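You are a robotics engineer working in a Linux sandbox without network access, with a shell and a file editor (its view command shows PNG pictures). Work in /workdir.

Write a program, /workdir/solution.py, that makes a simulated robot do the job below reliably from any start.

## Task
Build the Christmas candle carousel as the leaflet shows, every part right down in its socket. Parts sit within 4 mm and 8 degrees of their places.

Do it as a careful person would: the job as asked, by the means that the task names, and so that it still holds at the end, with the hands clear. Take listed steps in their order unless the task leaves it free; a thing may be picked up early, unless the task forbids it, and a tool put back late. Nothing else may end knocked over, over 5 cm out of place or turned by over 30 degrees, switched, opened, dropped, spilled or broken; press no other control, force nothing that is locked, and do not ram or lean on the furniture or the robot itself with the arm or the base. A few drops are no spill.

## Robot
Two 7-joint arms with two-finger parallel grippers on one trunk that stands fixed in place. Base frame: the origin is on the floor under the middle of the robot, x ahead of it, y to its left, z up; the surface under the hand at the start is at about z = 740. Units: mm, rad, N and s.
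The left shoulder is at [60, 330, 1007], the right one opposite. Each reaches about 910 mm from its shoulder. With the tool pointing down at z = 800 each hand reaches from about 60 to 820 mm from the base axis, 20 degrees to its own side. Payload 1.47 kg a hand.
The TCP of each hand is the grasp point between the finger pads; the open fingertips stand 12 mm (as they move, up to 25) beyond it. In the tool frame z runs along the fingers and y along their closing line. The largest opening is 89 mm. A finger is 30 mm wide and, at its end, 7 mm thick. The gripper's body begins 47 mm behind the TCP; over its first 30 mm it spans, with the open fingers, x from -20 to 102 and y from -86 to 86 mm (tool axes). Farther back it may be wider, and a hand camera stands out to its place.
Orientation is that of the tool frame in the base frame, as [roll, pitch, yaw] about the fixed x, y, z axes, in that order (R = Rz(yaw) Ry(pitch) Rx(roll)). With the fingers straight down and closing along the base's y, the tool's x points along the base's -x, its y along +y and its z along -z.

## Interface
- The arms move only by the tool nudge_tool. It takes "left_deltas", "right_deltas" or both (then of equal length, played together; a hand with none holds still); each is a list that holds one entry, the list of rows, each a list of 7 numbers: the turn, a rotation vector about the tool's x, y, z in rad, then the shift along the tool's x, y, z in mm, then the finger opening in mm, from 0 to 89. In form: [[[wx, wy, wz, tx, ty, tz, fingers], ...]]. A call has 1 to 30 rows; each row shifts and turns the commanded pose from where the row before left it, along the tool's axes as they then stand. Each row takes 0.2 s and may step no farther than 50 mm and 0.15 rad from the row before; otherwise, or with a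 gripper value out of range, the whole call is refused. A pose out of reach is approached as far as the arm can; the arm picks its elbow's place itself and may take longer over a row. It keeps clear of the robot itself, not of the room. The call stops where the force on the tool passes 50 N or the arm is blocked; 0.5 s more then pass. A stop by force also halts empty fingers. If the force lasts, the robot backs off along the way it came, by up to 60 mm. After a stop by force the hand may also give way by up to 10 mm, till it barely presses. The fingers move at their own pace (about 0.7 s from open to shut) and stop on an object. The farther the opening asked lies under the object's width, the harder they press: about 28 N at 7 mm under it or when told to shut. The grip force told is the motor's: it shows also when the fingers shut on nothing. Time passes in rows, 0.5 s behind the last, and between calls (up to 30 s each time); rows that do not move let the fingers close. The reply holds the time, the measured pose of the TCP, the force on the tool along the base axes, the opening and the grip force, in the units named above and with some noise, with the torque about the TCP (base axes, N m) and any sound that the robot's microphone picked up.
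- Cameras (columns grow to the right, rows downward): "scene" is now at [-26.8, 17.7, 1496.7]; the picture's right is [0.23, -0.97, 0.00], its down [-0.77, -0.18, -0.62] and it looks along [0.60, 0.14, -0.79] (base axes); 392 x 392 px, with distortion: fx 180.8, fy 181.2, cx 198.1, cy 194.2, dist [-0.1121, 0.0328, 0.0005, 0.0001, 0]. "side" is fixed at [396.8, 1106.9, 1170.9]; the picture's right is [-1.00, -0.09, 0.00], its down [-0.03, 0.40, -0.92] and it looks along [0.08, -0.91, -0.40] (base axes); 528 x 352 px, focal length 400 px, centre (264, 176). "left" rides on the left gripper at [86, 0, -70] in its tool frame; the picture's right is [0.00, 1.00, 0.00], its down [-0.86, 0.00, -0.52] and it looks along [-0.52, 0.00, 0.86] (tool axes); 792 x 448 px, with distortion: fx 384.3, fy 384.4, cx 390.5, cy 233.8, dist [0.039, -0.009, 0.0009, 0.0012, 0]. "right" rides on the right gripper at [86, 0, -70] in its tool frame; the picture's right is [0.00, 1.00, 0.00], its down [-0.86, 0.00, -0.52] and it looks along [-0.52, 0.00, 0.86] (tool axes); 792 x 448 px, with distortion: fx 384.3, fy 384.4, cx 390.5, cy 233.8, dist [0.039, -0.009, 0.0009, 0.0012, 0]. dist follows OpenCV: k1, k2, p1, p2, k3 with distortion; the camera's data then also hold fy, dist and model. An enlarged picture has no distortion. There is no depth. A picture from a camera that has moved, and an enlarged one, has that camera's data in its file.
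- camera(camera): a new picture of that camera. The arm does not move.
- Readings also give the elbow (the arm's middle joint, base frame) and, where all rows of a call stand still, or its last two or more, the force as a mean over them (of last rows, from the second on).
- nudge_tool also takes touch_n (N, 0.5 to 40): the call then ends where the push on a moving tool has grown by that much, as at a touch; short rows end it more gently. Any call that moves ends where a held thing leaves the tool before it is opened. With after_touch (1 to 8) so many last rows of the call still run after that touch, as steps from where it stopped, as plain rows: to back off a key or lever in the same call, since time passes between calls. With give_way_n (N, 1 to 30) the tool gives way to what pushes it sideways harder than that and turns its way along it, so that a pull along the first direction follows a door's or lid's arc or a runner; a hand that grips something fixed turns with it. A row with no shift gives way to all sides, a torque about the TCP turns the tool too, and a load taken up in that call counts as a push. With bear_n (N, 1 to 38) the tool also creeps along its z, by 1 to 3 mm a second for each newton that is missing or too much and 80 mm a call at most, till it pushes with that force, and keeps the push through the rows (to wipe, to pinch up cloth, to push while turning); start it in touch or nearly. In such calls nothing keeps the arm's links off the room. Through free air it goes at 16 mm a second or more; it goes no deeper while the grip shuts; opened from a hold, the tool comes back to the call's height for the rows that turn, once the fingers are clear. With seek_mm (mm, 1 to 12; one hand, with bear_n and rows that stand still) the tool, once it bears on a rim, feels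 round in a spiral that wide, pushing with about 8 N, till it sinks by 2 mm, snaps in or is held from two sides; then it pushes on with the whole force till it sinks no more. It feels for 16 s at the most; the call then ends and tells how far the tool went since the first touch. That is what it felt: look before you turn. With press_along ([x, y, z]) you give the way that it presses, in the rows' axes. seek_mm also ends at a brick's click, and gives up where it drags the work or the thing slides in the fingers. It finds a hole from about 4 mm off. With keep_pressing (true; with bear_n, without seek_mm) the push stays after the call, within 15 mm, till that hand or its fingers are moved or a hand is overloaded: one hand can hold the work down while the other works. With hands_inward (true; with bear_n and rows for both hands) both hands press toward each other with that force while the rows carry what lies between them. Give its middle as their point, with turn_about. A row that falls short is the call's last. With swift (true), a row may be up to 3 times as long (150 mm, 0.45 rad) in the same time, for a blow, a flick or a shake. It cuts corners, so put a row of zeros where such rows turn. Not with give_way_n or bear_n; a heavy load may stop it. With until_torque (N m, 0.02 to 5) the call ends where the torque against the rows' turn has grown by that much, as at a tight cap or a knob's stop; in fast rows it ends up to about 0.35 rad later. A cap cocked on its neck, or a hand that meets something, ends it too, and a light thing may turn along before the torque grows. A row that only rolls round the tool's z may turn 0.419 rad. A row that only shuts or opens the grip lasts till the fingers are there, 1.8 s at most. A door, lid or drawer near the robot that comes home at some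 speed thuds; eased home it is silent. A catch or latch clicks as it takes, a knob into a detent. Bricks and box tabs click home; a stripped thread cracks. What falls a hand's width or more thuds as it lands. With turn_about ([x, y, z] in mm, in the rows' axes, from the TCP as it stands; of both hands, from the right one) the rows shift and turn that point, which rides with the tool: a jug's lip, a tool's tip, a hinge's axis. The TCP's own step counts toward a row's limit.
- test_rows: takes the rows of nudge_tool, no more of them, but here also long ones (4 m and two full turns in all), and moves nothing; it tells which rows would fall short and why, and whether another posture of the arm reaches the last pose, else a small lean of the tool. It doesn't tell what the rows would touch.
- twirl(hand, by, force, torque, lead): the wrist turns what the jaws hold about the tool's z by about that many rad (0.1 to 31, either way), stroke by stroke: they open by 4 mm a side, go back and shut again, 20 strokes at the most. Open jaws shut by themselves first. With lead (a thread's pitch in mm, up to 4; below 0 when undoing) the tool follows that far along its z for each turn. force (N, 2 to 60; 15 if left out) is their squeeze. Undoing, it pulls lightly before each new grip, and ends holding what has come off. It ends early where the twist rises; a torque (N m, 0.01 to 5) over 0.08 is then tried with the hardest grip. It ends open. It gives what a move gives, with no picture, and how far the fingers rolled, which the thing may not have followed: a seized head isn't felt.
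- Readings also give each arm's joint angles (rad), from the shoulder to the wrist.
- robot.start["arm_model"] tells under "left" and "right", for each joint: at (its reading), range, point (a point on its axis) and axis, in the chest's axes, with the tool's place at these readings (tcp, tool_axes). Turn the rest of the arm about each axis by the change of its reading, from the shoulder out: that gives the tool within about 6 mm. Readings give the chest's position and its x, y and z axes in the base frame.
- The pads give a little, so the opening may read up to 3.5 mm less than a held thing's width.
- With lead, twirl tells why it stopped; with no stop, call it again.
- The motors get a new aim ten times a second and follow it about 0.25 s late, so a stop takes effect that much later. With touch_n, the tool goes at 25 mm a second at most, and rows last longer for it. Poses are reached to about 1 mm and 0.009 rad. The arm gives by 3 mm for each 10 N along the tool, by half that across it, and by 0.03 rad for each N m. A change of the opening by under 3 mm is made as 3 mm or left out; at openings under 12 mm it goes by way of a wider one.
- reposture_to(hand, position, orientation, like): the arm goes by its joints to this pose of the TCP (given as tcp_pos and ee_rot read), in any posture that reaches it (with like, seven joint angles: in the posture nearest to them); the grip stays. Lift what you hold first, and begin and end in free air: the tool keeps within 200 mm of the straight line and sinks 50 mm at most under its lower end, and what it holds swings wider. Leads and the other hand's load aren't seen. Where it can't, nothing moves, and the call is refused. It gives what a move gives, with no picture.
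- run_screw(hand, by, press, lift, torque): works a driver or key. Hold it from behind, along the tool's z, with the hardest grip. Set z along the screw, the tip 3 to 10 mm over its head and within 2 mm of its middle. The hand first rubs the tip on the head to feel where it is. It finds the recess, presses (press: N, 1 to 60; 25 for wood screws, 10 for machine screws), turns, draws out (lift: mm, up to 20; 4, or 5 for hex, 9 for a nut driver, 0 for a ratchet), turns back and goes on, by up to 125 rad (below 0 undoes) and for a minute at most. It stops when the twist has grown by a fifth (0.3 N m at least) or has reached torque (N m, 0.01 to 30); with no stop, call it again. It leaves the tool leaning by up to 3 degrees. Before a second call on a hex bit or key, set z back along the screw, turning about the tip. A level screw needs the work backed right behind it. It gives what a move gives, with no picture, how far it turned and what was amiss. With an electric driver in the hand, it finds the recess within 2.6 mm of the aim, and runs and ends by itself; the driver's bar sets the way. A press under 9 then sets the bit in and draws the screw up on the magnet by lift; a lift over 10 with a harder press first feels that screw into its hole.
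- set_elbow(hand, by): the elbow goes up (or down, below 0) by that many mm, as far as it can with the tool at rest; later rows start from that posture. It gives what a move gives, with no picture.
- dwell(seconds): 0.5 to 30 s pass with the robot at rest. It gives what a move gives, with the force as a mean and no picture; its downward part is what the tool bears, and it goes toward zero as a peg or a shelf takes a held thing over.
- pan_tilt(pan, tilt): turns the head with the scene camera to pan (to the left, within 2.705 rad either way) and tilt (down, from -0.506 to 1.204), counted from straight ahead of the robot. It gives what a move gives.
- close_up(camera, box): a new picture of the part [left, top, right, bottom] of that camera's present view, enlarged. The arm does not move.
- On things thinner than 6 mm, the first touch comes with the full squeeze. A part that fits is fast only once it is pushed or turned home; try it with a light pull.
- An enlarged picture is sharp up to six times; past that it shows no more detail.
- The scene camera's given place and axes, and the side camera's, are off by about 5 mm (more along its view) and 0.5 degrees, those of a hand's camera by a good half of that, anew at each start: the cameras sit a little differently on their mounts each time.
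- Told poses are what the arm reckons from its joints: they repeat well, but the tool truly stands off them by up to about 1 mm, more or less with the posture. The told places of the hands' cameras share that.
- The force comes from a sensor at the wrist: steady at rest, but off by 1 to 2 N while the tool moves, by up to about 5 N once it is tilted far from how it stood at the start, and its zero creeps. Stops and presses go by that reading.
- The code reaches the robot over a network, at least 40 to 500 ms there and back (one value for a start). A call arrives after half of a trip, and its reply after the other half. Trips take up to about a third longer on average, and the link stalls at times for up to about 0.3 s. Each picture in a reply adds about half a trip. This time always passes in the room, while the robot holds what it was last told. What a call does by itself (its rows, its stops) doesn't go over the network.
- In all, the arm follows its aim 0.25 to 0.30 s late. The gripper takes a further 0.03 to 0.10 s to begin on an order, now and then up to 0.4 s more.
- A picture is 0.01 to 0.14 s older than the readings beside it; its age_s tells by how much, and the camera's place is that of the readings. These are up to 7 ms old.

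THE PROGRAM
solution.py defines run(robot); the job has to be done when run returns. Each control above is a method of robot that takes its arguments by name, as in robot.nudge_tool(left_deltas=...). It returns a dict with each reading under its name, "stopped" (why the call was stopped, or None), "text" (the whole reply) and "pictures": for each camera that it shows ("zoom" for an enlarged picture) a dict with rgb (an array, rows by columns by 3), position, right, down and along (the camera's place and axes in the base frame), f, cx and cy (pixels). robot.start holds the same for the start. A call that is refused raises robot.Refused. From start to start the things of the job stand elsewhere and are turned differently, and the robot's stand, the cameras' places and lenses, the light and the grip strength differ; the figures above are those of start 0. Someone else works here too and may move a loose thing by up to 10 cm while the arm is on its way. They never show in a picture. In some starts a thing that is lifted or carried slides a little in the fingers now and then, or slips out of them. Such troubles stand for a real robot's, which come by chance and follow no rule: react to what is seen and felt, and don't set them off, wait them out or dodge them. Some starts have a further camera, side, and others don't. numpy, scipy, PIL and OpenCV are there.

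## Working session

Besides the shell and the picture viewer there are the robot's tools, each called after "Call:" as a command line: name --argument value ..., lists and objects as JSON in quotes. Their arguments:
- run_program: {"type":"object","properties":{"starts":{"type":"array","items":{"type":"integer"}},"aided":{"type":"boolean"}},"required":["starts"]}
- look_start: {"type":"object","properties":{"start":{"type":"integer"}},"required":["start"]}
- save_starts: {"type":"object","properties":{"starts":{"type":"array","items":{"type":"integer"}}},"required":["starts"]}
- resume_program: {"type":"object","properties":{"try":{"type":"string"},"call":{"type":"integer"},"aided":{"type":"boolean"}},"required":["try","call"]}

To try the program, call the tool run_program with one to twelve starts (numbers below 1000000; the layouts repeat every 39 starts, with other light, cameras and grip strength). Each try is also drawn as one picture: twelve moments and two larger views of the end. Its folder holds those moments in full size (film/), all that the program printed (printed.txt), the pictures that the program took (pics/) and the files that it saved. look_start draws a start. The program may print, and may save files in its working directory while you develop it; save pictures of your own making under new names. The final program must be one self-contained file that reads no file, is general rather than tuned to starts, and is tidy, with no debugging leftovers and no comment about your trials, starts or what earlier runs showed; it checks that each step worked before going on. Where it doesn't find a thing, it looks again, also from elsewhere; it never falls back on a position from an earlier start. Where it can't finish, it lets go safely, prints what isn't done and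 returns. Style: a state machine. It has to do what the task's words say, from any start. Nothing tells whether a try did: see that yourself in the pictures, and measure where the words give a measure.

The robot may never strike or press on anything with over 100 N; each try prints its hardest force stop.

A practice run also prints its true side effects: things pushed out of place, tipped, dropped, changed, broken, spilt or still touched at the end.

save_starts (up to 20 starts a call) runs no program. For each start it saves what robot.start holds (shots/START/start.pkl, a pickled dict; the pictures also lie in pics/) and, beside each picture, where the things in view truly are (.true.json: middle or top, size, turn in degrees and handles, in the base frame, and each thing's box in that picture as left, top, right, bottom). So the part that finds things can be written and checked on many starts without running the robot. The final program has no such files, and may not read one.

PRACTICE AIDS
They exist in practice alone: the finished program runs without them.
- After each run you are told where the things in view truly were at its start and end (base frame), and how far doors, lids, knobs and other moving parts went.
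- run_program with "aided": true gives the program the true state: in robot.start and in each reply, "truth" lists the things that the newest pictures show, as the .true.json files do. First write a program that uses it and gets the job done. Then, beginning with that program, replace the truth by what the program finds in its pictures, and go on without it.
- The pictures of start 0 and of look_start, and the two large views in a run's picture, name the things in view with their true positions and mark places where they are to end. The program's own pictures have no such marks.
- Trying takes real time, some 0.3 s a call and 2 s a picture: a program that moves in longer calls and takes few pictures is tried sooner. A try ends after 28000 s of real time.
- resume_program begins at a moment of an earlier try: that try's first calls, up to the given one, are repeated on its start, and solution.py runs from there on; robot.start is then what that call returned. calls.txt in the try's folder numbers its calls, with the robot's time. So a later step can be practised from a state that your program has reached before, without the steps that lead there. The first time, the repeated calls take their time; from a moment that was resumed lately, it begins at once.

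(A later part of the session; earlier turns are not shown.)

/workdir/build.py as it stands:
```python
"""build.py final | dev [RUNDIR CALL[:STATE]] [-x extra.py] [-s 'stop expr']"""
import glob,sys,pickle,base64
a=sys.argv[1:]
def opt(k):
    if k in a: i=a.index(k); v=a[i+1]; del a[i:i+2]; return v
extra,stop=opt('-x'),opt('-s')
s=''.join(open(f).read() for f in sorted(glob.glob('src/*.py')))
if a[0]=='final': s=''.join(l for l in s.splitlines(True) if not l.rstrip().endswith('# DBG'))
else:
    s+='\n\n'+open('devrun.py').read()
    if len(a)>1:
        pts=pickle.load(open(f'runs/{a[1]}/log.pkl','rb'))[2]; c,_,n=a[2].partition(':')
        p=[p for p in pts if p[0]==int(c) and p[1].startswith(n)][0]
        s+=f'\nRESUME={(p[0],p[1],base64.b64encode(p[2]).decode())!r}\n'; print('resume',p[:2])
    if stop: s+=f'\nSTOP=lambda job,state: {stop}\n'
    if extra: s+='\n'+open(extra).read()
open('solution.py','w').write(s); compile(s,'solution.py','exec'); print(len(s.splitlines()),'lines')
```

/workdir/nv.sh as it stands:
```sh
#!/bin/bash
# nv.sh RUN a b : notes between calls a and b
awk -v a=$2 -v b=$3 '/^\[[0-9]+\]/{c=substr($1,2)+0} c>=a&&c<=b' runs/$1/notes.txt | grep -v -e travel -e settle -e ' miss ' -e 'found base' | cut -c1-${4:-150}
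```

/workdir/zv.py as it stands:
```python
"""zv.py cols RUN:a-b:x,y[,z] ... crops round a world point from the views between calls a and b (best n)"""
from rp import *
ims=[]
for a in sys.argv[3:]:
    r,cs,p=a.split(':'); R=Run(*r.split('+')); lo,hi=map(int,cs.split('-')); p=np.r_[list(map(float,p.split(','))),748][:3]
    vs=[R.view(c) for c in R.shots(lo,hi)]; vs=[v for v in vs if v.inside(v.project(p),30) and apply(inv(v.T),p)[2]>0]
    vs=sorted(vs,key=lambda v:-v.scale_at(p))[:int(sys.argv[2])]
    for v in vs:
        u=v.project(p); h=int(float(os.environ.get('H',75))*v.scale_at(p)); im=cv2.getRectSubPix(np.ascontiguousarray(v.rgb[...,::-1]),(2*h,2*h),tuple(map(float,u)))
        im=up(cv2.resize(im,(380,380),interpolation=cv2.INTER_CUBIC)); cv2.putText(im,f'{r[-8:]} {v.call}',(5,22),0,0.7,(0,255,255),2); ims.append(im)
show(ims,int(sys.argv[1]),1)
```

View /workdir/runs/026_start41/film.png

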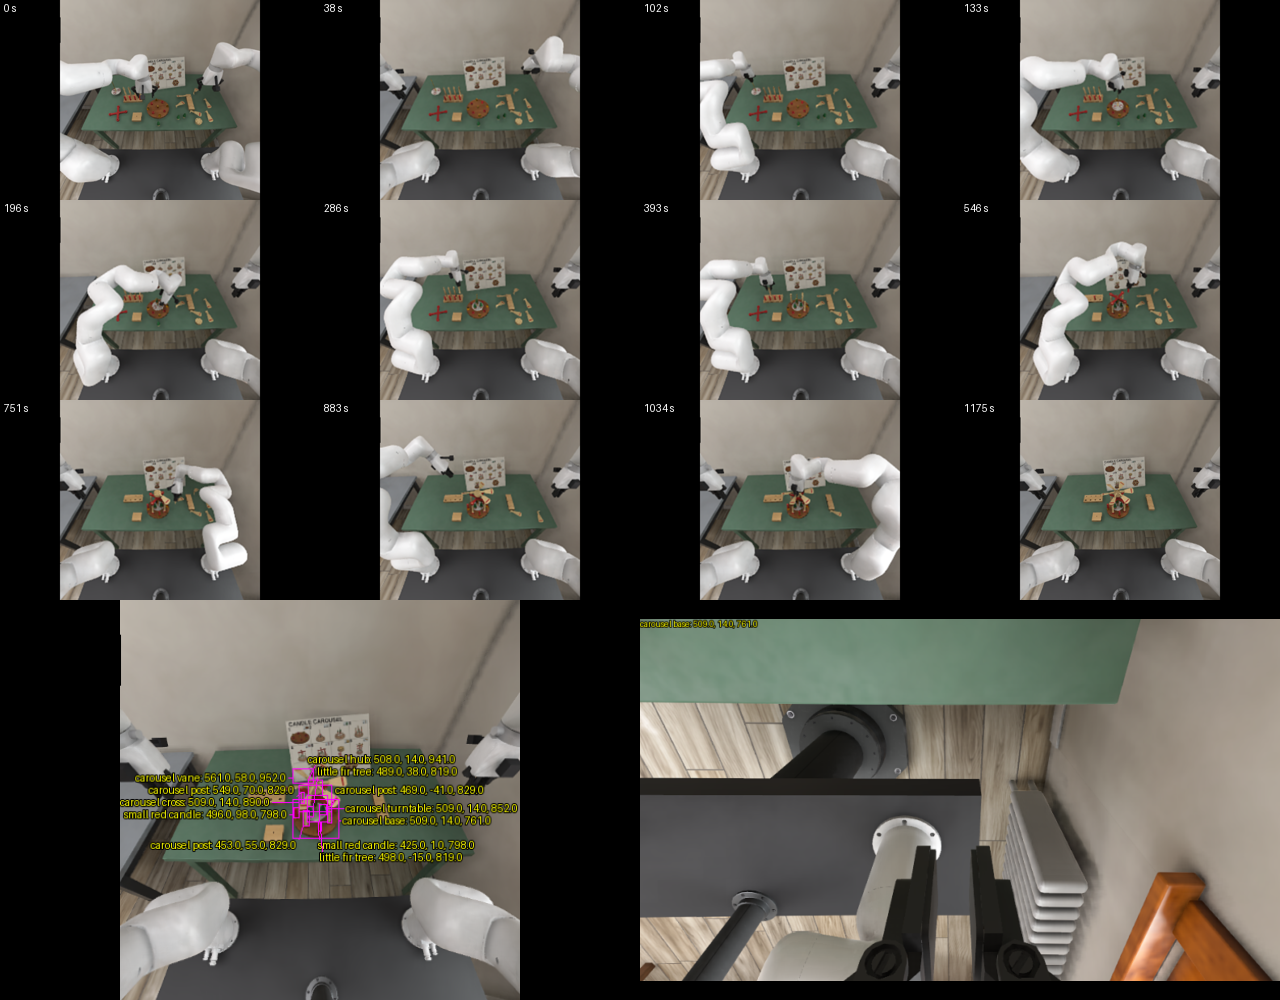

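```bash
cd /workdir && python build.py dev && rm -rf tmp/src_ctx7a && cp -r src tmp/src_ctx7a
```

```text
2337 lines
```

Call:
run_program --starts '[40,42,43,44,46,49,50,51,52,55,93,102]'

```text
start 40: the program ran to its end; ended at 1248 s after 621 calls; force stops 0; side effects: none; picture: runs/027_start40/film.png
truly, at the start (base frame, mm): carousel base middle [517.0, 145.0, 761.0], turned -92.0 degrees; carousel post middle [600.0, 445.0, 814.0], turned -80.0 degrees; small red candle middle [553.0, 437.0, 783.0], turned -80.0 degrees; carousel post middle [608.0, 399.0, 814.0], turned -80.0 degrees; small red candle middle [561.0, 391.0, 783.0], turned -80.0 degrees; carousel post middle [616.0, 354.0, 814.0], turned -80.0 degrees; small red candle middle [568.0, 346.0, 783.0], turned -80.0 degrees; carousel post middle [623.0, 309.0, 814.0], turned -80.0 degrees; small red candle middle [576.0, 301.0, 783.0], turned -80.0 degrees; carousel turntable middle [410.0, 330.0, 837.0], turned -99.0 degrees; little fir tree middle [388.0, -68.0, 769.0], turned 164.0 degrees; little fir tree middle [380.0, 136.0, 769.0], turned -13.0 degrees; little fir tree middle [538.0, 6.0, 769.0], turned 96.0 degrees; carousel cross middle [413.0, 549.0, 746.0], turned 136.0 degrees; carousel hub middle [396.0, -218.0, 750.0], turned 12.0 degrees; carousel vane middle [511.0, -95.0, 762.0], turned 98.0 degrees
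truly, at the end (base frame, mm): carousel base middle [517.0, 145.0, 761.0], turned -92.0 degrees; carousel post middle [567.0, 192.0, 829.0], turned -92.0 degrees; small red candle middle [602.0, 142.0, 798.0], turned -169.0 degrees; carousel post middle [564.0, 94.0, 829.0], turned -34.0 degrees; small red candle middle [519.0, 230.0, 798.0], turned 80.0 degrees; carousel post middle [469.0, 195.0, 829.0], turned -105.0 degrees; small red candle middle [432.0, 148.0, 798.0], turned 109.0 degrees; carousel post middle [466.0, 98.0, 829.0], turned -94.0 degrees; small red candle middle [514.0, 60.0, 798.0], turned -128.0 degrees; carousel turntable middle [517.0, 144.0, 852.0], turned -122.0 degrees; little fir tree middle [518.0, 176.0, 820.0], turned -64.0 degrees; little fir tree middle [489.0, 131.0, 819.0], turned -57.0 degrees; little fir tree middle [544.0, 128.0, 819.0], turned 117.0 degrees; carousel cross middle [517.0, 145.0, 890.0], turned 88.0 degrees; carousel hub middle [517.0, 143.0, 941.0], turned 57.0 degrees; carousel vane middle [448.0, 146.0, 951.0], turned 177.0 degrees
[621] The carousel is built.

start 42: the program ran to its end; ended at 1297 s after 758 calls; force stops 0; side effects: none; picture: runs/027_start42/film.png
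truly, at the start (base frame, mm): carousel base middle [633.0, 165.0, 761.0], turned -95.0 degrees; carousel post middle [745.0, 462.0, 814.0], turned -116.0 degrees; small red candle middle [702.0, 483.0, 783.0], turned -116.0 degrees; carousel post middle [725.0, 421.0, 814.0], turned -116.0 degrees; small red candle middle [682.0, 442.0, 783.0], turned -116.0 degrees; carousel post middle [705.0, 380.0, 814.0], turned -116.0 degrees; small red candle middle [662.0, 401.0, 783.0], turned -116.0 degrees; carousel post middle [685.0, 338.0, 814.0], turned -116.0 degrees; small red candle middle [642.0, 359.0, 783.0], turned -116.0 degrees; carousel turntable middle [458.0, 204.0, 832.0], turned 178.0 degrees; little fir tree middle [514.0, -52.0, 769.0], turned 78.0 degrees; little fir tree middle [490.0, 76.0, 769.0], turned -59.0 degrees; little fir tree middle [442.0, -175.0, 769.0], turned 35.0 degrees; carousel cross middle [615.0, 640.0, 746.0], turned 29.0 degrees; carousel hub middle [519.0, -241.0, 750.0], turned 10.0 degrees; carousel vane middle [611.0, -69.0, 762.0], turned 90.0 degrees
truly, at the end (base frame, mm): carousel base middle [633.0, 165.0, 761.0], turned -95.0 degrees; carousel post middle [685.0, 210.0, 829.0], turned 161.0 degrees; small red candle middle [640.0, 250.0, 798.0], turned -129.0 degrees; carousel post middle [677.0, 112.0, 829.0], turned -171.0 degrees; small red candle middle [548.0, 173.0, 798.0], turned 8.0 degrees; carousel post middle [588.0, 218.0, 829.0], turned -125.0 degrees; small red candle middle [625.0, 81.0, 798.0], turned 94.0 degrees; carousel post middle [579.0, 121.0, 829.0], turned 176.0 degrees; small red candle middle [717.0, 158.0, 798.0], turned -157.0 degrees; carousel turntable middle [632.0, 165.0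, 852.0], turned 175.0 degrees; little fir tree middle [630.0, 134.0, 819.0], turned -21.0 degrees; little fir tree middle [661.0, 179.0, 820.0], turned 16.0 degrees; little fir tree middle [607.0, 183.0, 819.0], turned 147.0 degrees; carousel cross middle [633.0, 165.0, 890.0], turned -5.0 degrees; carousel hub middle [632.0, 165.0, 941.0], turned 45.0 degrees; carousel vane middle [564.0, 182.0, 951.0], turned 165.0 degrees
[758] The carousel is built.

start 43: the program ran to its end; ended at 1071 s after 656 calls; force stops 0; side effects: none; picture: runs/027_start43/film.png
truly, at the start (base frame, mm): carousel base middle [573.0, 175.0, 761.0], turned -93.0 degrees; carousel post middle [651.0, 499.0, 814.0], turned -54.0 degrees; small red candle middle [612.0, 471.0, 783.0], turned -54.0 degrees; carousel post middle [678.0, 462.0, 814.0], turned -54.0 degrees; small red candle middle [639.0, 434.0, 783.0], turned -54.0 degrees; carousel post middle [705.0, 425.0, 814.0], turned -54.0 degrees; small red candle middle [666.0, 396.0, 783.0], turned -54.0 degrees; carousel post middle [732.0, 387.0, 814.0], turned -54.0 degrees; small red candle middle [693.0, 359.0, 783.0], turned -54.0 degrees; carousel turntable middle [461.0, 412.0, 832.0], turned 129.0 degrees; little fir tree middle [405.0, 162.0, 769.0], turned -106.0 degrees; little fir tree middle [766.0, 87.0, 769.0], turned 22.0 degrees; little fir tree middle [599.0, -250.0, 769.0], turned 135.0 degrees; carousel cross middle [601.0, 625.0, 746.0], turned 76.0 degrees; carousel hub middle [445.0, -122.0, 750.0], turned 177.0 degrees; carousel vane middle [552.0, 5.0, 746.0], turned 134.0 degrees
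truly, at the end (base frame, mm): carousel base middle [573.0, 175.0, 761.0], turned -93.0 degrees; carousel post middle [522.0, 129.0, 829.0], turned -120.0 degrees; small red candle middle [658.0, 170.0, 798.0], turned -13.0 degrees; carousel post middle [624.0, 220.0, 829.0], turned -4.0 degrees; small red candle middle [568.0, 90.0, 798.0], turned -102.0 degrees; carousel post middle [527.0, 226.0, 829.0], turned -76.0 degrees; small red candle middle [488.0, 179.0, 798.0], turned 127.0 degrees; carousel post middle [619.0, 123.0, 829.0], turned -30.0 degrees; small red candle middle [578.0, 260.0, 798.0], turned 78.0 degrees; carousel turntable middle [573.0, 174.0, 852.0], turned 98.0 degrees; little fir tree middle [592.0, 150.0, 820.0], turned -139.0 degrees; little fir tree middle [585.0, 204.0, 820.0], turned -110.0 degrees; little fir tree middle [542.0, 170.0, 819.0], turned -55.0 degrees; carousel cross middle [573.0, 174.0, 890.0], turned -3.0 degrees; carousel hub middle [572.0, 174.0, 941.0], turned -149.0 degrees; carousel vane middle [633.0, 141.0, 952.0], turned -29.0 degrees
[656] The carousel is built.

start 44: the program ran to its end; ended at 1156 s after 682 calls; force stops 0; side effects: none; picture: runs/027_start44/film.png
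truly, at the start (base frame, mm): carousel base middle [564.0, 133.0, 761.0], turned 177.0 degrees; carousel post middle [706.0, 475.0, 814.0], turned -107.0 degrees; small red candle middle [660.0, 489.0, 783.0], turned -107.0 degrees; carousel post middle [693.0, 431.0, 814.0], turned -107.0 degrees; small red candle middle [647.0, 445.0, 783.0], turned -107.0 degrees; carousel post middle [680.0, 387.0, 814.0], turned -107.0 degrees; small red candle middle [634.0, 400.0, 783.0], turned -107.0 degrees; carousel post middle [667.0, 343.0, 814.0], turned -107.0 degrees; small red candle middle [621.0, 356.0, 783.0], turned -107.0 degrees; carousel turntable middle [501.0, 319.0, 832.0], turned -2.0 degrees; little fir tree middle [541.0, -51.0, 769.0], turned -61.0 degrees; little fir tree middle [480.0, -51.0, 769.0], turned 96.0 degrees; little fir tree middle [426.0, 40.0, 769.0], turned 97.0 degrees; carousel cross middle [438.0, 575.0, 746.0], turned -175.0 degrees; carousel hub middle [327.0, -158.0, 750.0], turned -131.0 degrees; carousel vane middle [745.0, -127.0, 746.0], turned -46.0 degrees
truly, at the end (base frame, mm): carousel base middle [564.0, 133.0, 761.0], turned 177.0 degrees; carousel post middle [616.0, 179.0, 829.0], turned -36.0 degrees; small red candle middle [560.0, 48.0, 798.0], turned 89.0 degrees; carousel post middle [513.0, 86.0, 829.0], turned 101.0 degrees; small red candle middle [479.0, 137.0, 798.0], turned 63.0 degrees; carousel post middle [518.0, 184.0, 829.0], turned -122.0 degrees; small red candle middle [569.0, 218.0, 798.0], turned -93.0 degrees; carousel post middle [610.0, 82.0, 829.0], turned 176.0 degrees; small red candle middle [649.0, 129.0, 798.0], turned -172.0 degrees; carousel turntable middle [564.0, 133.0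, 852.0], turned -20.0 degrees; little fir tree middle [534.0, 128.0, 819.0], turned 85.0 degrees; little fir tree middle [585.0, 109.0, 820.0], turned 74.0 degrees; little fir tree middle [575.0, 163.0, 819.0], turned -134.0 degrees; carousel cross middle [565.0, 133.0, 890.0], turned 87.0 degrees; carousel hub middle [564.0, 134.0, 941.0], turned -92.0 degrees; carousel vane middle [623.0, 97.0, 951.0], turned -32.0 degrees
[404] PICK: the vane at [645, -191, 760] is not where it was
[682] The carousel is built.

start 46: the program ran to its end; ended at 1347 s after 821 calls; force stops 0; side effects: none; picture: runs/027_start46/film.png
truly, at the start (base frame, mm): carousel base middle [588.0, -8.0, 761.0], turned -74.0 degrees; carousel post middle [701.0, 351.0, 814.0], turned -77.0 degrees; small red candle middle [654.0, 340.0, 783.0], turned -77.0 degrees; carousel post middle [711.0, 307.0, 814.0], turned -77.0 degrees; small red candle middle [665.0, 296.0, 783.0], turned -77.0 degrees; carousel post middle [722.0, 262.0, 814.0], turned -77.0 degrees; small red candle middle [675.0, 251.0, 783.0], turned -77.0 degrees; carousel post middle [732.0, 217.0, 814.0], turned -77.0 degrees; small red candle middle [686.0, 206.0, 783.0], turned -77.0 degrees; carousel turntable middle [523.0, 196.0, 837.0], turned -64.0 degrees; little fir tree middle [500.0, -313.0, 769.0], turned -37.0 degrees; little fir tree middle [438.0, -297.0, 769.0], turned -57.0 degrees; little fir tree middle [404.0, -415.0, 769.0], turned 160.0 degrees; carousel cross middle [529.0, 406.0, 746.0], turned 163.0 degrees; carousel hub middle [505.0, -421.0, 750.0], turned 152.0 degrees; carousel vane middle [454.0, -235.0, 746.0], turned 172.0 degrees
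truly, at the end (base frame, mm): carousel base middle [543.0, -11.0, 761.0], turned -71.0 degrees; carousel post middle [512.0, -73.0, 829.0], turned -146.0 degrees; small red candle middle [463.0, -38.0, 798.0], turned 129.0 degrees; carousel post middle [481.0, 20.0, 829.0], turned -45.0 degrees; small red candle middle [571.0, -92.0, 798.0], turned -83.0 degrees; carousel post middle [574.0, 51.0, 829.0], turned -76.0 degrees; small red candle middle [624.0, 16.0, 798.0], turned -6.0 degrees; carousel post middle [605.0, -42.0, 829.0], turned -59.0 degrees; small red candle middle [516.0, 69.0, 798.0], turned 85.0 degrees; carousel turntable middle [544.0, -11.0, 852.0], turned -86.0 degrees; little fir tree middle [575.0, -9.0, 819.0], turned -49.0 degrees; little fir tree middle [525.0, 15.0, 819.0], turned 59.0 degrees; little fir tree middle [530.0, -39.0, 820.0], turned 79.0 degrees; carousel cross middle [543.0, -10.0, 890.0], turned 109.0 degrees; carousel hub middle [545.0, -10.0, 941.0], turned -174.0 degrees; carousel vane middle [574.0, 53.0, 950.0], turned 66.0 degrees
[34] SURVEY: not found: candle
[751] INSERT: the vane does not find its seat
[821] The carousel is built.

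start 49: the program ran to its end; ended at 1847 s after 1008 calls; force stops 0; side effects: none; picture: runs/027_start49/film.png
truly, at the start (base frame, mm): carousel base middle [582.0, -21.0, 761.0], turned 171.0 degrees; carousel post middle [688.0, 336.0, 814.0], turned -80.0 degrees; small red candle middle [641.0, 328.0, 783.0], turned -80.0 degrees; carousel post middle [696.0, 291.0, 814.0], turned -80.0 degrees; small red candle middle [649.0, 282.0, 783.0], turned -80.0 degrees; carousel post middle [705.0, 246.0, 814.0], turned -80.0 degrees; small red candle middle [657.0, 237.0, 783.0], turned -80.0 degrees; carousel post middle [713.0, 201.0, 814.0], turned -80.0 degrees; small red candle middle [666.0, 192.0, 783.0], turned -80.0 degrees; carousel turntable middle [465.0, 265.0, 832.0], turned -116.0 degrees; little fir tree middle [362.0, 14.0, 769.0], turned 165.0 degrees; little fir tree middle [385.0, -377.0, 769.0], turned 74.0 degrees; little fir tree middle [393.0, -71.0, 769.0], turned 170.0 degrees; carousel cross middle [471.0, 442.0, 746.0], turned 47.0 degrees; carousel hub middle [391.0, -449.0, 750.0], turned -122.0 degrees; carousel vane middle [511.0, -219.0, 762.0], turned 90.0 degrees
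truly, at the end (base frame, mm): carousel base middle [540.0, -10.0, 761.0], turned 169.0 degrees; carousel post middle [579.0, -67.0, 829.0], turned -116.0 degrees; small red candle middle [457.0, 6.0, 798.0], turned 87.0 degrees; carousel post middle [597.0, 28.0, 829.0], turned 14.0 degrees; small red candle middle [624.0, -26.0, 798.0], turned -10.0 degrees; carousel post middle [502.0, 47.0, 829.0], turned -45.0 degrees; small red candle middle [557.0, 73.0, 798.0], turned 59.0 degrees; carousel post middle [482.0, -48.0, 829.0], turned -87.0 degrees; small red candle middle [524.0, -94.0, 798.0], turned 178.0 degrees; carousel turntable middle [541.0, -11.0, 852.0], turned -145.0 degrees; little fir tree middle [554.0, 18.0, 820.0], turned -76.0 degrees; little fir tree middle [510.0, -13.0, 820.0], turned -101.0 degrees; little fir tree middle [558.0, -36.0, 819.0], turned 67.0 degrees; carousel cross middle [540.0, -10.0, 890.0], turned -11.0 degrees; carousel hub middle [541.0, -12.0, 941.0], turned -71.0 degrees; carousel vane middle [496.0, -64.0, 951.0], turned -131.0 degrees
[609] PICK: the vane at [680, -251, 747] is not where it was
[646] PICK: the vane at [681, -245, 747] is not where it was
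[685] PICK: the vane at [680, -247, 747] is not where it was
[721] PICK: the vane at [680, -251, 749] is not where it was
[758] PICK: the vane at [680, -248, 747] is not where it was
[799] PICK: the vane at [680, -246, 747] is not where it was
[839] PICK: the vane at [677, -250, 749] is not where it was
[876] PICK: the vane at [681, -248, 747] is not where it was
[1008] The carousel is built.

start 50: the program ran to its end; ended at 1143 s after 661 calls; force stops 0; side effects: none; picture: runs/027_start50/film.png
truly, at the start (base frame, mm): carousel base middle [580.0, 46.0, 761.0], turned -110.0 degrees; carousel post middle [675.0, 394.0, 814.0], turned -114.0 degrees; small red candle middle [632.0, 413.0, 783.0], turned -114.0 degrees; carousel post middle [656.0, 352.0, 814.0], turned -114.0 degrees; small red candle middle [613.0, 372.0, 783.0], turned -114.0 degrees; carousel post middle [638.0, 310.0, 814.0], turned -114.0 degrees; small red candle middle [594.0, 330.0, 783.0], turned -114.0 degrees; carousel post middle [619.0, 268.0, 814.0], turned -114.0 degrees; small red candle middle [575.0, 288.0, 783.0], turned -114.0 degrees; carousel turntable middle [441.0, 280.0, 832.0], turned -114.0 degrees; little fir tree middle [409.0, 57.0, 769.0], turned 51.0 degrees; little fir tree middle [356.0, -193.0, 769.0], turned -106.0 degrees; little fir tree middle [691.0, -166.0, 769.0], turned 136.0 degrees; carousel cross middle [448.0, 481.0, 746.0], turned 60.0 degrees; carousel hub middle [376.0, -382.0, 750.0], turned -68.0 degrees; carousel vane middle [474.0, -148.0, 746.0], turned 18.0 degrees
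truly, at the end (base frame, mm): carousel base middle [580.0, 46.0, 761.0], turned -110.0 degrees; carousel post middle [517.0, 16.0, 829.0], turned -140.0 degrees; small red candle middle [609.0, 126.0, 798.0], turned -93.0 degrees; carousel post middle [550.0, 109.0, 829.0], turned -151.0 degrees; small red candle middle [551.0, -34.0, 798.0], turned 81.0 degrees; carousel post middle [609.0, -17.0, 829.0], turned 163.0 degrees; small red candle middle [500.0, 75.0, 798.0], turned 55.0 degrees; carousel post middle [642.0, 75.0, 829.0], turned -124.0 degrees; small red candle middle [660.0, 17.0, 798.0], turned -176.0 degrees; carousel turntable middle [579.0, 45.0, 852.0], turned -140.0 degrees; little fir tree middle [549.0, 41.0, 819.0], turned -165.0 degrees; little fir tree middle [591.0, 75.0, 820.0], turned 72.0 degrees; little fir tree middle [599.0, 21.0, 820.0], turned 158.0 degrees; carousel cross middle [580.0, 45.0, 890.0], turned -20.0 degrees; carousel hub middle [578.0, 45.0, 941.0], turned -19.0 degrees; carousel vane middle [644.0, 23.0, 952.0], turned -19.0 degrees
[661] The carousel is built.

start 51: the program ran to its end; ended at 1088 s after 683 calls; force stops 0; side effects: none; picture: runs/027_start51/film.png
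truly, at the start (base frame, mm): carousel base middle [656.0, 57.0, 761.0], turned -101.0 degrees; carousel post middle [774.0, 376.0, 814.0], turned -91.0 degrees; small red candle middle [726.0, 376.0, 783.0], turned -91.0 degrees; carousel post middle [773.0, 330.0, 814.0], turned -91.0 degrees; small red candle middle [725.0, 330.0, 783.0], turned -91.0 degrees; carousel post middle [773.0, 284.0, 814.0], turned -91.0 degrees; small red candle middle [725.0, 285.0, 783.0], turned -91.0 degrees; carousel post middle [772.0, 238.0, 814.0], turned -91.0 degrees; small red candle middle [724.0, 239.0, 783.0], turned -91.0 degrees; carousel turntable middle [486.0, 281.0, 832.0], turned -36.0 degrees; little fir tree middle [453.0, -146.0, 769.0], turned 109.0 degrees; little fir tree middle [765.0, -367.0, 769.0], turned -102.0 degrees; little fir tree middle [511.0, -374.0, 769.0], turned -45.0 degrees; carousel cross middle [602.0, 476.0, 746.0], turned -180.0 degrees; carousel hub middle [439.0, -414.0, 750.0], turned 62.0 degrees; carousel vane middle [576.0, -128.0, 746.0], turned 35.0 degrees
truly, at the end (base frame, mm): carousel base middle [532.0, 39.0, 761.0], turned -107.0 degrees; carousel post middle [593.0, 71.0, 829.0], turned 59.0 degrees; small red candle middle [557.0, 120.0, 798.0], turned -106.0 degrees; carousel post middle [472.0, 6.0, 829.0], turned -60.0 degrees; small red candle middle [613.0, 15.0, 798.0], turned 164.0 degrees; carousel post middle [499.0, 99.0, 829.0], turned -123.0 degrees; small red candle middle [451.0, 63.0, 798.0], turned 159.0 degrees; carousel post middle [565.0, -22.0, 829.0], turned -62.0 degrees; small red candle middle [508.0, -43.0, 798.0], turned 75.0 degrees; carousel turntable middle [533.0, 39.0, 852.0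], turned -63.0 degrees; little fir tree middle [561.0, 53.0, 819.0], turned 122.0 degrees; little fir tree middle [531.0, 7.0, 820.0], turned -76.0 degrees; little fir tree middle [507.0, 56.0, 820.0], turned 94.0 degrees; carousel cross middle [533.0, 39.0, 890.0], turned 74.0 degrees; carousel hub middle [534.0, 39.0, 941.0], turned 117.0 degrees; carousel vane middle [503.0, 100.0, 951.0], turned 117.0 degrees
[683] The carousel is built.

start 52: the program ran to its end; ended at 1286 s after 710 calls; force stops 0; side effects: none; picture: runs/027_start52/film.png
truly, at the start (base frame, mm): carousel base middle [549.0, 113.0, 761.0], turned -93.0 degrees; carousel post middle [647.0, 496.0, 814.0], turned -91.0 degrees; small red candle middle [599.0, 497.0, 783.0], turned -91.0 degrees; carousel post middle [646.0, 450.0, 814.0], turned -91.0 degrees; small red candle middle [598.0, 451.0, 783.0], turned -91.0 degrees; carousel post middle [646.0, 404.0, 814.0], turned -91.0 degrees; small red candle middle [598.0, 405.0, 783.0], turned -91.0 degrees; carousel post middle [645.0, 358.0, 814.0], turned -91.0 degrees; small red candle middle [597.0, 359.0, 783.0], turned -91.0 degrees; carousel turntable middle [441.0, 337.0, 832.0], turned 138.0 degrees; little fir tree middle [388.0, 130.0, 769.0], turned -99.0 degrees; little fir tree middle [356.0, -162.0, 769.0], turned -70.0 degrees; little fir tree middle [370.0, -278.0, 769.0], turned -165.0 degrees; carousel cross middle [444.0, 586.0, 746.0], turned 14.0 degrees; carousel hub middle [461.0, -356.0, 750.0], turned 12.0 degrees; carousel vane middle [522.0, -77.0, 762.0], turned 79.0 degrees
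truly, at the end (base frame, mm): carousel base middle [549.0, 113.0, 761.0], turned -93.0 degrees; carousel post middle [498.0, 67.0, 829.0], turned 116.0 degrees; small red candle middle [633.0, 108.0, 798.0], turned -154.0 degrees; carousel post middle [503.0, 165.0, 829.0], turned -126.0 degrees; small red candle middle [464.0, 117.0, 798.0], turned 82.0 degrees; carousel post middle [595.0, 62.0, 829.0], turned -169.0 degrees; small red candle middle [544.0, 28.0, 798.0], turned 89.0 degrees; carousel post middle [600.0, 159.0, 829.0], turned -106.0 degrees; small red candle middle [553.0, 198.0, 798.0], turned 2.0 degrees; carousel turntable middle [548.0, 112.0, 852.0], turned 117.0 degrees; little fir tree middle [550.0, 144.0, 820.0], turned 31.0 degrees; little fir tree middle [574.0, 96.0, 820.0], turned -55.0 degrees; little fir tree middle [521.0, 99.0, 819.0], turned 7.0 degrees; carousel cross middle [549.0, 113.0, 890.0], turned -93.0 degrees; carousel hub middle [547.0, 112.0, 941.0], turned -3.0 degrees; carousel vane middle [515.0, 173.0, 951.0], turned 117.0 degrees
[425] PICK: the hub at [461, -356, 749] is not where it was
[710] The carousel is built.

start 55: the program ran to its end; ended at 1110 s after 721 calls; force stops 0; side effects: none; picture: runs/027_start55/film.png
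truly, at the start (base frame, mm): carousel base middle [601.0, 56.0, 761.0], turned -21.0 degrees; carousel post middle [657.0, 408.0, 814.0], turned -78.0 degrees; small red candle middle [610.0, 398.0, 783.0], turned -78.0 degrees; carousel post middle [667.0, 364.0, 814.0], turned -78.0 degrees; small red candle middle [620.0, 353.0, 783.0], turned -78.0 degrees; carousel post middle [677.0, 319.0, 814.0], turned -78.0 degrees; small red candle middle [630.0, 308.0, 783.0], turned -78.0 degrees; carousel post middle [687.0, 274.0, 814.0], turned -78.0 degrees; small red candle middle [640.0, 263.0, 783.0], turned -78.0 degrees; carousel turntable middle [390.0, 134.0, 832.0], turned -109.0 degrees; little fir tree middle [366.0, -7.0, 769.0], turned -177.0 degrees; little fir tree middle [436.0, 1.0, 769.0], turned 71.0 degrees; little fir tree middle [478.0, -107.0, 769.0], turned -150.0 degrees; carousel cross middle [436.0, 443.0, 746.0], turned -34.0 degrees; carousel hub middle [735.0, -326.0, 750.0], turned 142.0 degrees; carousel vane middle [403.0, -225.0, 746.0], turned 17.0 degrees
truly, at the end (base frame, mm): carousel base middle [565.0, 50.0, 761.0], turned -29.0 degrees; carousel post middle [499.0, 30.0, 829.0], turned -44.0 degrees; small red candle middle [639.0, 9.0, 798.0], turned -151.0 degrees; carousel post middle [546.0, 116.0, 829.0], turned -92.0 degrees; small red candle middle [490.0, 90.0, 798.0], turned 58.0 degrees; carousel post middle [631.0, 69.0, 829.0], turned 19.0 degrees; small red candle middle [607.0, 124.0, 798.0], turned 46.0 degrees; carousel post middle [585.0, -16.0, 829.0], turned -106.0 degrees; small red candle middle [524.0, -25.0, 798.0], turned 174.0 degrees; carousel turntable middle [566.0, 49.0, 852.0], turned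 -102.0 degrees; little fir tree middle [597.0, 43.0, 819.0], turned -92.0 degrees; little fir tree middle [545.0, 26.0, 819.0], turned 30.0 degrees; little fir tree middle [556.0, 79.0, 820.0], turned -55.0 degrees; carousel cross middle [566.0, 49.0, 890.0], turned -119.0 degrees; carousel hub middle [566.0, 48.0, 941.0], turned 169.0 degrees; carousel vane middle [612.0, 100.0, 952.0], turned 49.0 degrees
[721] The carousel is built.

start 93: the program ran to its end; ended at 1674 s after 974 calls; force stops 0; side effects: none; picture: runs/027_start93/film.png
truly, at the start (base frame, mm): carousel base middle [663.0, 93.0, 761.0], turned -91.0 degrees; carousel post middle [790.0, 370.0, 814.0], turned -112.0 degrees; small red candle middle [745.0, 388.0, 783.0], turned -112.0 degrees; carousel post middle [772.0, 327.0, 814.0], turned -112.0 degrees; small red candle middle [728.0, 345.0, 783.0], turned -112.0 degrees; carousel post middle [755.0, 285.0, 814.0], turned -112.0 degrees; small red candle middle [710.0, 303.0, 783.0], turned -112.0 degrees; carousel post middle [737.0, 242.0, 814.0], turned -112.0 degrees; small red candle middle [693.0, 260.0, 783.0], turned -112.0 degrees; carousel turntable middle [538.0, 291.0, 832.0], turned -60.0 degrees; little fir tree middle [486.0, 152.0, 769.0], turned -50.0 degrees; little fir tree middle [525.0, -196.0, 769.0], turned 79.0 degrees; little fir tree middle [457.0, -166.0, 769.0], turned -104.0 degrees; carousel cross middle [686.0, 545.0, 746.0], turned 31.0 degrees; carousel hub middle [517.0, -342.0, 750.0], turned 56.0 degrees; carousel vane middle [895.0, -110.0, 746.0], turned 35.0 degrees
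truly, at the end (base frame, mm): carousel base middle [581.0, 65.0, 761.0], turned -102.0 degrees; carousel post middle [619.0, 7.0, 829.0], turned -104.0 degrees; small red candle middle [664.0, 47.0, 798.0], turned -163.0 degrees; carousel post middle [544.0, 122.0, 829.0], turned -132.0 degrees; small red candle middle [564.0, -18.0, 798.0], turned 66.0 degrees; carousel post middle [639.0, 102.0, 829.0], turned 47.0 degrees; small red candle middle [499.0, 82.0, 798.0], turned -8.0 degrees; carousel post middle [523.0, 27.0, 829.0], turned -132.0 degrees; small red candle middle [599.0, 148.0, 798.0], turned -99.0 degrees; carousel turntable middle [582.0, 64.0, 852.0], turned -87.0 degrees; little fir tree middle [568.0, 37.0, 819.0], turned 74.0 degrees; little fir tree middle [613.0, 66.0, 819.0], turned -92.0 degrees; little fir tree middle [564.0, 90.0, 820.0], turned 7.0 degrees; carousel cross middle [581.0, 64.0, 890.0], turned -102.0 degrees; carousel hub middle [731.0, -7.0, 773.0], turned 69.0 degrees; carousel vane middle [800.0, 4.0, 758.0], turned 9.0 degrees
[769] PICK: the vane has slipped from the right hand
[801] CHOOSE: no hand can take a hub to its seat
[830] CHOOSE: no hand can take a hub to its seat
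[857] CHOOSE: no hand can take a hub to its seat
[887] CHOOSE: no hand can take a hub to its seat
[916] CHOOSE: no hand can take a hub to its seat
[943] CHOOSE: no hand can take a hub to its seat
[973] CHOOSE: no hand can take a hub to its seat
[974] Not done, still to be built in: 1 x hub, 6 x vane

start 102: the program ran to its end; ended at 1551 s after 933 calls; force stops 0; side effects: none; picture: runs/027_start102/film.png
truly, at the start (base frame, mm): carousel base middle [393.0, 64.0, 761.0], turned 171.0 degrees; carousel post middle [604.0, 358.0, 814.0], turned -68.0 degrees; small red candle middle [559.0, 340.0, 783.0], turned -68.0 degrees; carousel post middle [621.0, 315.0, 814.0], turned -68.0 degrees; small red candle middle [576.0, 297.0, 783.0], turned -68.0 degrees; carousel post middle [638.0, 272.0, 814.0], turned -68.0 degrees; small red candle middle [593.0, 255.0, 783.0], turned -68.0 degrees; carousel post middle [655.0, 230.0, 814.0], turned -68.0 degrees; small red candle middle [610.0, 212.0, 783.0], turned -68.0 degrees; carousel turntable middle [576.0, 456.0, 832.0], turned 90.0 degrees; little fir tree middle [399.0, -91.0, 769.0], turned -177.0 degrees; little fir tree middle [321.0, -120.0, 769.0], turned -130.0 degrees; little fir tree middle [399.0, -413.0, 769.0], turned -49.0 degrees; carousel cross middle [407.0, 412.0, 746.0], turned 10.0 degrees; carousel hub middle [381.0, -226.0, 750.0], turned -102.0 degrees; carousel vane middle [463.0, -161.0, 762.0], turned 90.0 degrees
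truly, at the end (base frame, mm): carousel base middle [393.0, 64.0, 761.0], turned 171.0 degrees; carousel post middle [448.0, 104.0, 829.0], turned -59.0 degrees; small red candle middle [309.0, 77.0, 798.0], turned 90.0 degrees; carousel post middle [352.0, 119.0, 829.0], turned -82.0 degrees; small red candle middle [406.0, 147.0, 798.0], turned 69.0 degrees; carousel post middle [433.0, 8.0, 829.0], turned -54.0 degrees; small red candle middle [476.0, 50.0, 798.0], turned -14.0 degrees; carousel post middle [337.0, 23.0, 829.0], turned -115.0 degrees; small red candle middle [380.0, -21.0, 798.0], turned -151.0 degrees; carousel turntable middle [392.0, 64.0, 852.0], turned 37.0 degrees; little fir tree middle [423.0, 68.0, 820.0], turned -118.0 degrees; little fir tree middle [373.0, 88.0, 819.0], turned -37.0 degrees; little fir tree middle [380.0, 35.0, 820.0], turned -130.0 degrees; carousel cross middle [392.0, 64.0, 890.0], turned -99.0 degrees; carousel hub middle [391.0, 64.0, 941.0], turned -71.0 degrees; carousel vane middle [345.0, 12.0, 951.0], turned -131.0 degrees
[435] PICK: the vane has slipped from the right hand
[599] INSERT: the vane does not find its seat
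[619] SURVEY: the vane has slipped from the right hand
[655] PICK: the vane at [569, -400, 746] is not where it was
[737] RELEASE: the vane at [584, -32, 749] is not where it was
[933] The carousel is built.
```

```bash
cd /workdir; awk '/^\[[0-9]+\]/{c=substr($1,2)+0} c>=700&&c<=802' runs/027_start93/notes.txt | grep -v -e settle -e ' miss ' | cut -c1-200
```

```text
[714] CARRY t=1094 real=1698
   refused it found no way there; nothing moved
   travel left 3 0.01 [1.18 0.  ]
[717] INSERT t=1101 real=1707
   hold [ 0.45 -0.07 -0.84] [0.1 1.  0.9] 0.97 0.92 0.88 116
   found hub at [583, 66, 941] [-0.35  0.13  0.28] [ 0.3  0.  -0.1] z 931.01 0.96 0.99 166
   found hub at [582, 66, 941] [-0.39  0.27 -0.73] [-0.3  0.3  0.1] z 930.28 0.9 0.99 435
   found hub at [582, 66, 940] [ 0.05 -0.34  0.33] [-0.  -0.2 -0.6] z 930.61 0.96 0.99 392
   in 0 [ 0.1   0.55 -0.83] [ 0.4 -0.6  0.2] stopped in row 16
[729] RELEASE t=1114 real=1735
   found hub at [582, 66, 941] [0.73 0.19 0.53] [ 0.7 -0.8 -2.7] z 931.14 0.78 0.99 160
   found vane at [585, -2, 958] [ 1.05  0.2  -1.83] [-1.1  2.   3.2] z 951.01 0.67 0.69 138
   seated vane 4 [-0.29  1.05 -1.82] [-1.8 -1.   3.4]
[732] CHOOSE t=1117 real=1741
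[732] INSPECT t=1117 real=1741
   travel left 1 0.02 [0.71 0.  ]
   travel left 1 0.06 [0.89 0.  ]
   travel left 1 0.03 [0.31 0.  ]
   travel left 1 0.1 [0.28 0.01]
   travel left 1 0.03 [0.43 0.  ]
   travel left 1 0.02 [0.81 0.  ]
   travel right 1 0.01 [0.84 0.  ]
   travel right 1 0.06 [1.41 0.  ]
   travel right 1 0.05 [0.58 0.  ]
   travel right 1 0.04 [0.9 0. ]
   travel right 1 0.14 [0.44 0.  ]
   review vane at [522, 34, 954] [-0.   0.2 -7.1] 0.31 0.68
   review vane at [585, 136, 952] [-0.3 -0.5 -1.7] 0.32 0.68
   review vane at [644, 99, 951] [-0.6  0.2 -5.8] 0.38 0.74
   review vane at [642, 29, 952] [0.  0.7 4.8] 0.47 0.81
   review vane at [525, 104, 953] [ 0.2 -0.3 -4. ] 0.3 0.69
   review tree at [566, 91, 820] [-0.2 -0.3 -0.1] 0.68 0.66
   scene leaflet at [937, 197, 869]; base at [581, 65, 762]; turntable at [583, 65, 853]*; cross at [582, 65, 891]*; post rack at [742, 315, 750]; vane rack at [675, -185, 752]; post at [618, 8, 831]*
[759] CHOOSE t=1160 real=1807
[759] PICK t=1160 real=1810
   plan vane at [591, -2, 952] right SET_DOWN 7.9 lean 30 cost 8.1
   travel right 1 0.01 [0.19 0.  ]
   found vane at [591, -2, 952] [-0.01  0.27 -0.08] [-0.3 -1.2 -0.4] z 951.67 0.9 0.97 288
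   down [0.11 0.07 0.01] [-0.9  0.2  0.8] None
   grip 8.0 7.9 21.7 [-0.6  0.2  1. ]
!! PICK: the vane has slipped from the right hand
[769] RECOVER t=1196 real=1846
[771] SURVEY t=1200 real=1851
   travel right 1 0.02 [1.48 0.  ]
   travel left 1 0.02 [0.64 0.01]
   travel left 1 0.02 [1.3 0. ]
   travel left 1 0.07 [0.54 0.01]
   travel left 1 0.01 [0.55 0.01]
   travel left 1 0.03 [0.32 0.  ]
   travel left 1 0.02 [0.7 0. ]
   travel right 1 0.01 [0.5 0. ]
   travel right 1 0.03 [0.84 0.01]
   travel right 1 0.08 [0.29 0.  ]
   travel right 1 0.05 [0.88 0.01]
   travel right 1 0.09 [0.54 0.  ]
   review hub at [582, 66, 942] [ 3.6 -3.5 -0.1] 0.38 0.06
   review vane at [590, -2, 997] [1.4 3.5 0.5] 0.39 0.25
   review tree at [568, 38, 820] [-0.  -0.3  0.3] 0.7 0.77
   review tree at [564, 91, 819] [0.2 0.2 1.2] 0.62 0.61
   weak vane at [777, -58, 749] 1.55
   weak vane at [701, -67, 747] 1.47
   weak vane at [761, 60, 749] 1.4
   weak vane at [804, 3, 747] 1.39
   scene leaflet at [940, 198, 870]; base at [582, 65, 762]; turntable at [582, 65, 852]*; cross at [581, 65, 890]*; post rack at [740, 315, 750]; vane rack at [675, -185, 752]; post at [619, 8, 830]*
[801] CHOOSE t=1246 real=1919
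!! CHOOSE: no hand can take a hub to its seat
[801] RECOVER t=1246 real=1919
[801] SURVEY t=1246 real=1919
   travel right 1 0.02 [0.88 0.  ]
   travel left 1 0.02 [0.58 0.01]
   travel left 1 0.03 [0.64 0.  ]
   travel left 1 0.06 [0.36 0.01]
   travel left 1 0.03 [0.58 0.  ]
   travel left 1 0.05 [0.69 0.01]
   travel left 1 0.02 [0.41 0.  ]
   travel right 1 0.01 [0.75 0.  ]
   travel right 1 0.07 [1.03 0.01]
   travel right 1 0.04 [0.32 0.01]
   travel right 1 0.14 [0.54 0.  ]
   posture [-0.17  0.    0.17 -0.    0.01  0.   -0.01]
   posture [-0.36 -0.    0.35 -0.    0.02 -0.   -0.01]
   travel right 1 0.36 [0.59 0.01]
   review post at [620, 7, 831] [-0.3  0.1  0.2] 0.64 0.85
   review vane at [777, -58, 749] [-9.6 -3.6 -1.6] 0.56 0.85
   review vane at [701, -67, 747] [ 1.9 -2.3  0. ] 0.57 0.87
   review vane at [761, 60, 749] [ 0.2 -1.9 -0.2] 0.61 0.79
   review vane at [804, 3, 747] [-1.1 -1.   0.4] 0.54 0.82
   review tree at [569, 37, 821] [-0.2 -0.1 -0. ] 0.68 0.77
   review tree at [565, 91, 820] [0.1 0.1 0.5] 0.77 0.65
   weak vane at [705, -71, 749] 1.45
   weak vane at [772, -63, 747] 1.42
   weak vane at [759, 59, 749] 1.4
   weak vane at [802, 3, 747] 1.36
   scene leaflet at [941, 198, 871]; base at [583, 65, 762]; turntable at [582, 65, 853]*; cross at [581, 65, 892]*; post rack at [742, 315, 749]; vane rack at [676, -185, 751]; post at [620, 7, 831]*
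```

View /workdir/runs/027_start93/film.png

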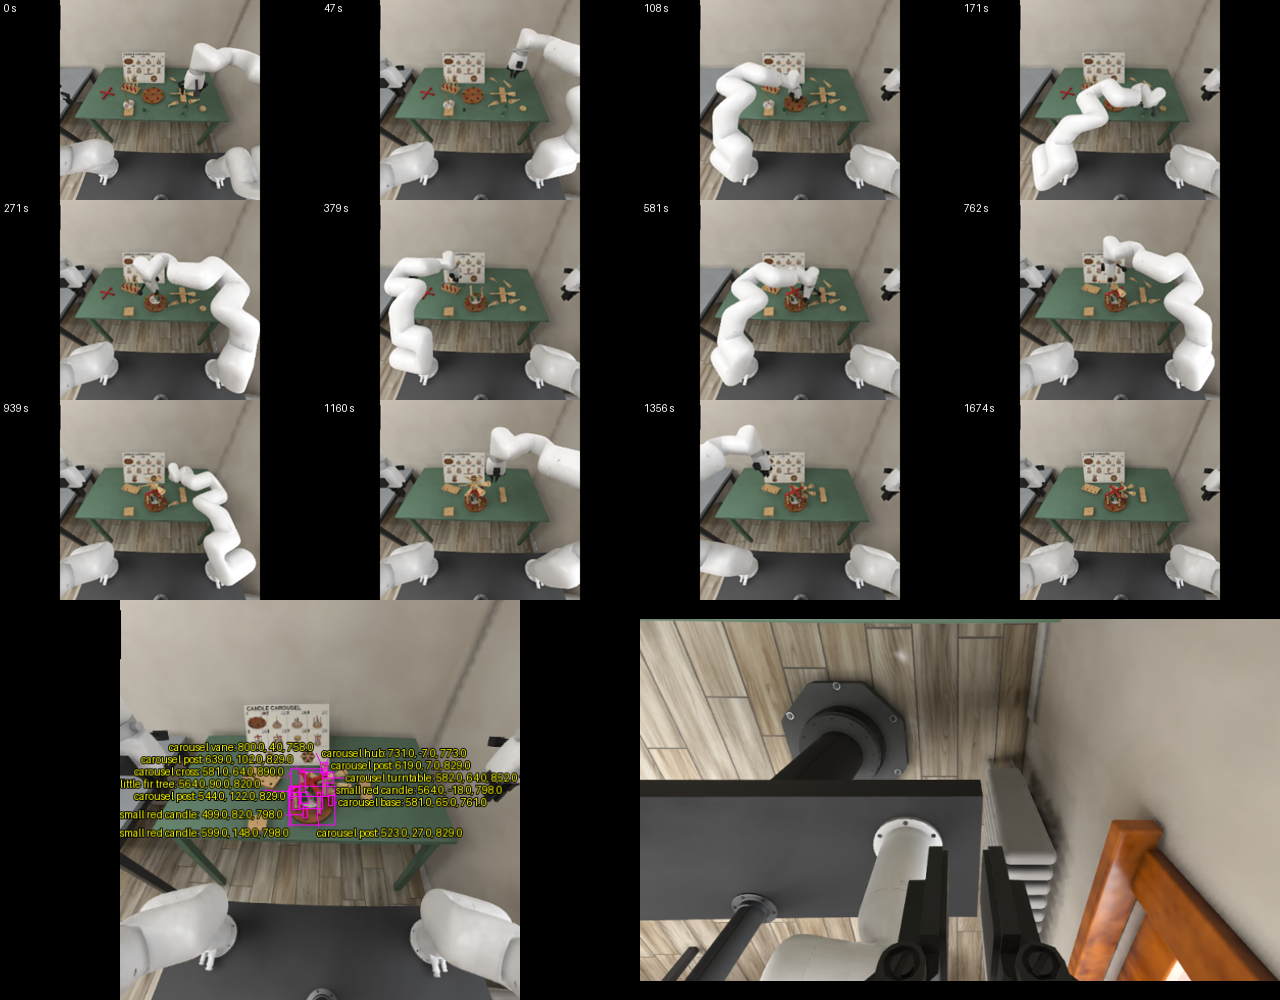

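```bash
cd /workdir && ./nv.sh 027_start49 595 730 170 | grep -v scene | head -60; ./nv.sh 027_start49 870 930 170 | grep -v scene| head -40; H=90 python zv.py 4 4 027_start49:560-612:680,-250 027_start49:613-648:680,-250
```

```text
[599] RELEASE t=945 real=1485
   found hub at [542, -13, 939] [0.41 0.33 0.43] [-1.8  1.6  0.2] z 929.62 0.95 0.98 179
   found vane at [588, 40, 951] [-0.06  0.11  0.3 ] [-1.6  1.   0.1] z 949.73 0.98 0.93 145
   seated vane 0 [0.04 0.14 0.29] [-0.3  1.8 -0. ]
[602] CHOOSE t=948 real=1492
[602] PICK t=948 real=1492
   plan vane at [680, -251, 747] right CARRY 7.9 lean 0 cost 3.7
   found vane at [680, -251, 747] [-1.73  1.89  1.67] [178.1  -0.8  23.7] z 755.19 0.53 0.62 453
!! PICK: the vane at [680, -251, 747] is not where it was
[609] RECOVER t=960 real=1504
[611] SURVEY t=964 real=1507
   posture [-0.19  0.    0.18 -0.    0.01  0.   -0.01]
   review vane at [680, -251, 747] [-1.  -0.7  0. ] 0.69 0.73
   review tree at [554, 17, 818] [0.1 0.3 0.6] 0.67 0.83
   weak vane at [681, -245, 747] 1.41
[639] CHOOSE t=1010 real=1590
[639] PICK t=1010 real=1590
   plan vane at [681, -245, 747] right CARRY 7.9 lean 0 cost 6.6
   posture [-0.19  0.    0.18  0.    0.   -0.   -0.  ]
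   found vane at [681, -245, 747] [-6.16 -0.37  1.71] [176.4   0.4  23.3] z 755.26 0.41 0.67 478
!! PICK: the vane at [681, -245, 747] is not where it was
[646] RECOVER t=1042 real=1615
[648] SURVEY t=1046 real=1618
   review vane at [681, -245, 747] [-0.9 -7.6  1.5] 0.59 0.83
   weak vane at [680, -247, 747] 1.43
[678] CHOOSE t=1093 real=1698
[678] PICK t=1093 real=1708
   plan vane at [680, -247, 747] right SET_DOWN 12.7 lean 0 cost 6.1
   found vane at [680, -247, 747] [ 0.38  0.25 -0.16] [ 0.  -0.2  1.3] z 753.27 0.42 0.72 535
!! PICK: the vane at [680, -247, 747] is not where it was
[685] RECOVER t=1131 real=1738
[687] SURVEY t=1135 real=1741
   posture [-0.15  0.01  0.15 -0.01  0.    0.01 -0.  ]
   posture [-0.31  0.    0.3  -0.    0.01  0.   -0.01]
   review vane at [680, -247, 747] [0.3 1.1 0.2] 0.69 0.79
   review tree at [554, 17, 818] [ 0.1  0.3 -0.4] 0.65 0.76
   review tree at [511, -13, 817] [ 0.2 -0.4 -4.7] 0.63 0.5
   weak vane at [680, -251, 749] 1.52
[717] CHOOSE t=1183 real=1810
[717] PICK t=1183 real=1817
   plan vane at [680, -251, 749] right SET_DOWN 15.8 lean -170 cost 7.7
   found vane at [680, -251, 749] [-0.26 -2.11  0.03] [-0.1 -0.2 -1.3] z 755.44 0.5 0.78 346
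!! PICK: the vane at [680, -251, 749] is not where it was
[721] RECOVER t=1218 real=1842
[723] SURVEY t=1222 real=1845
[876] RECOVER t=1571 real=2281
[878] SURVEY t=1576 real=2285
   posture [-0.16  0.    0.16 -0.    0.    0.   -0.  ]
   review vane at [681, -248, 747] [-0.5 -4.8  1.4] 0.69 0.85
   review tree at [554, 17, 817] [ 0.4  0.2 -0.8] 0.66 0.89
   review tree at [510, -12, 817] [ 0.1  0.  -1.9] 0.73 0.51
   weak vane at [680, -251, 749] 1.53
[910] CHOOSE t=1626 real=2355
[910] PICK t=1626 real=2362
   plan vane at [680, -251, 749] right SET_DOWN 30.2 lean -170 cost 10.0
   found vane at [680, -251, 749] [-0.29  4.2  -1.51] [-177.3   -9.   -23.3] z 753.64 0.64 0.86 384
[916] CHOOSE t=1665 real=2391
[916] PICK t=1665 real=2406
   plan vane at [680, -248, 747] right SET_DOWN 18.7 lean 10 cost 9.6
   found vane at [680, -248, 747] [ 0.25  0.14 -0.32] [0.3 0.  0.4] z 753.33 0.62 0.84 365
   down [ 0.49 -0.26  0.39] [-0.6  0.4  1.4] None
   grip 8.1 18.7 23.8 [-0.7  0.3  1.4]
   lifted 8.1 [-0.4  0.5  1. ] 0.4
[925] SET_DOWN t=1693 real=2431
   down [-0.38  0.46 -3.16] [-0.7  0.4  2. ] stopped in row 8 
```

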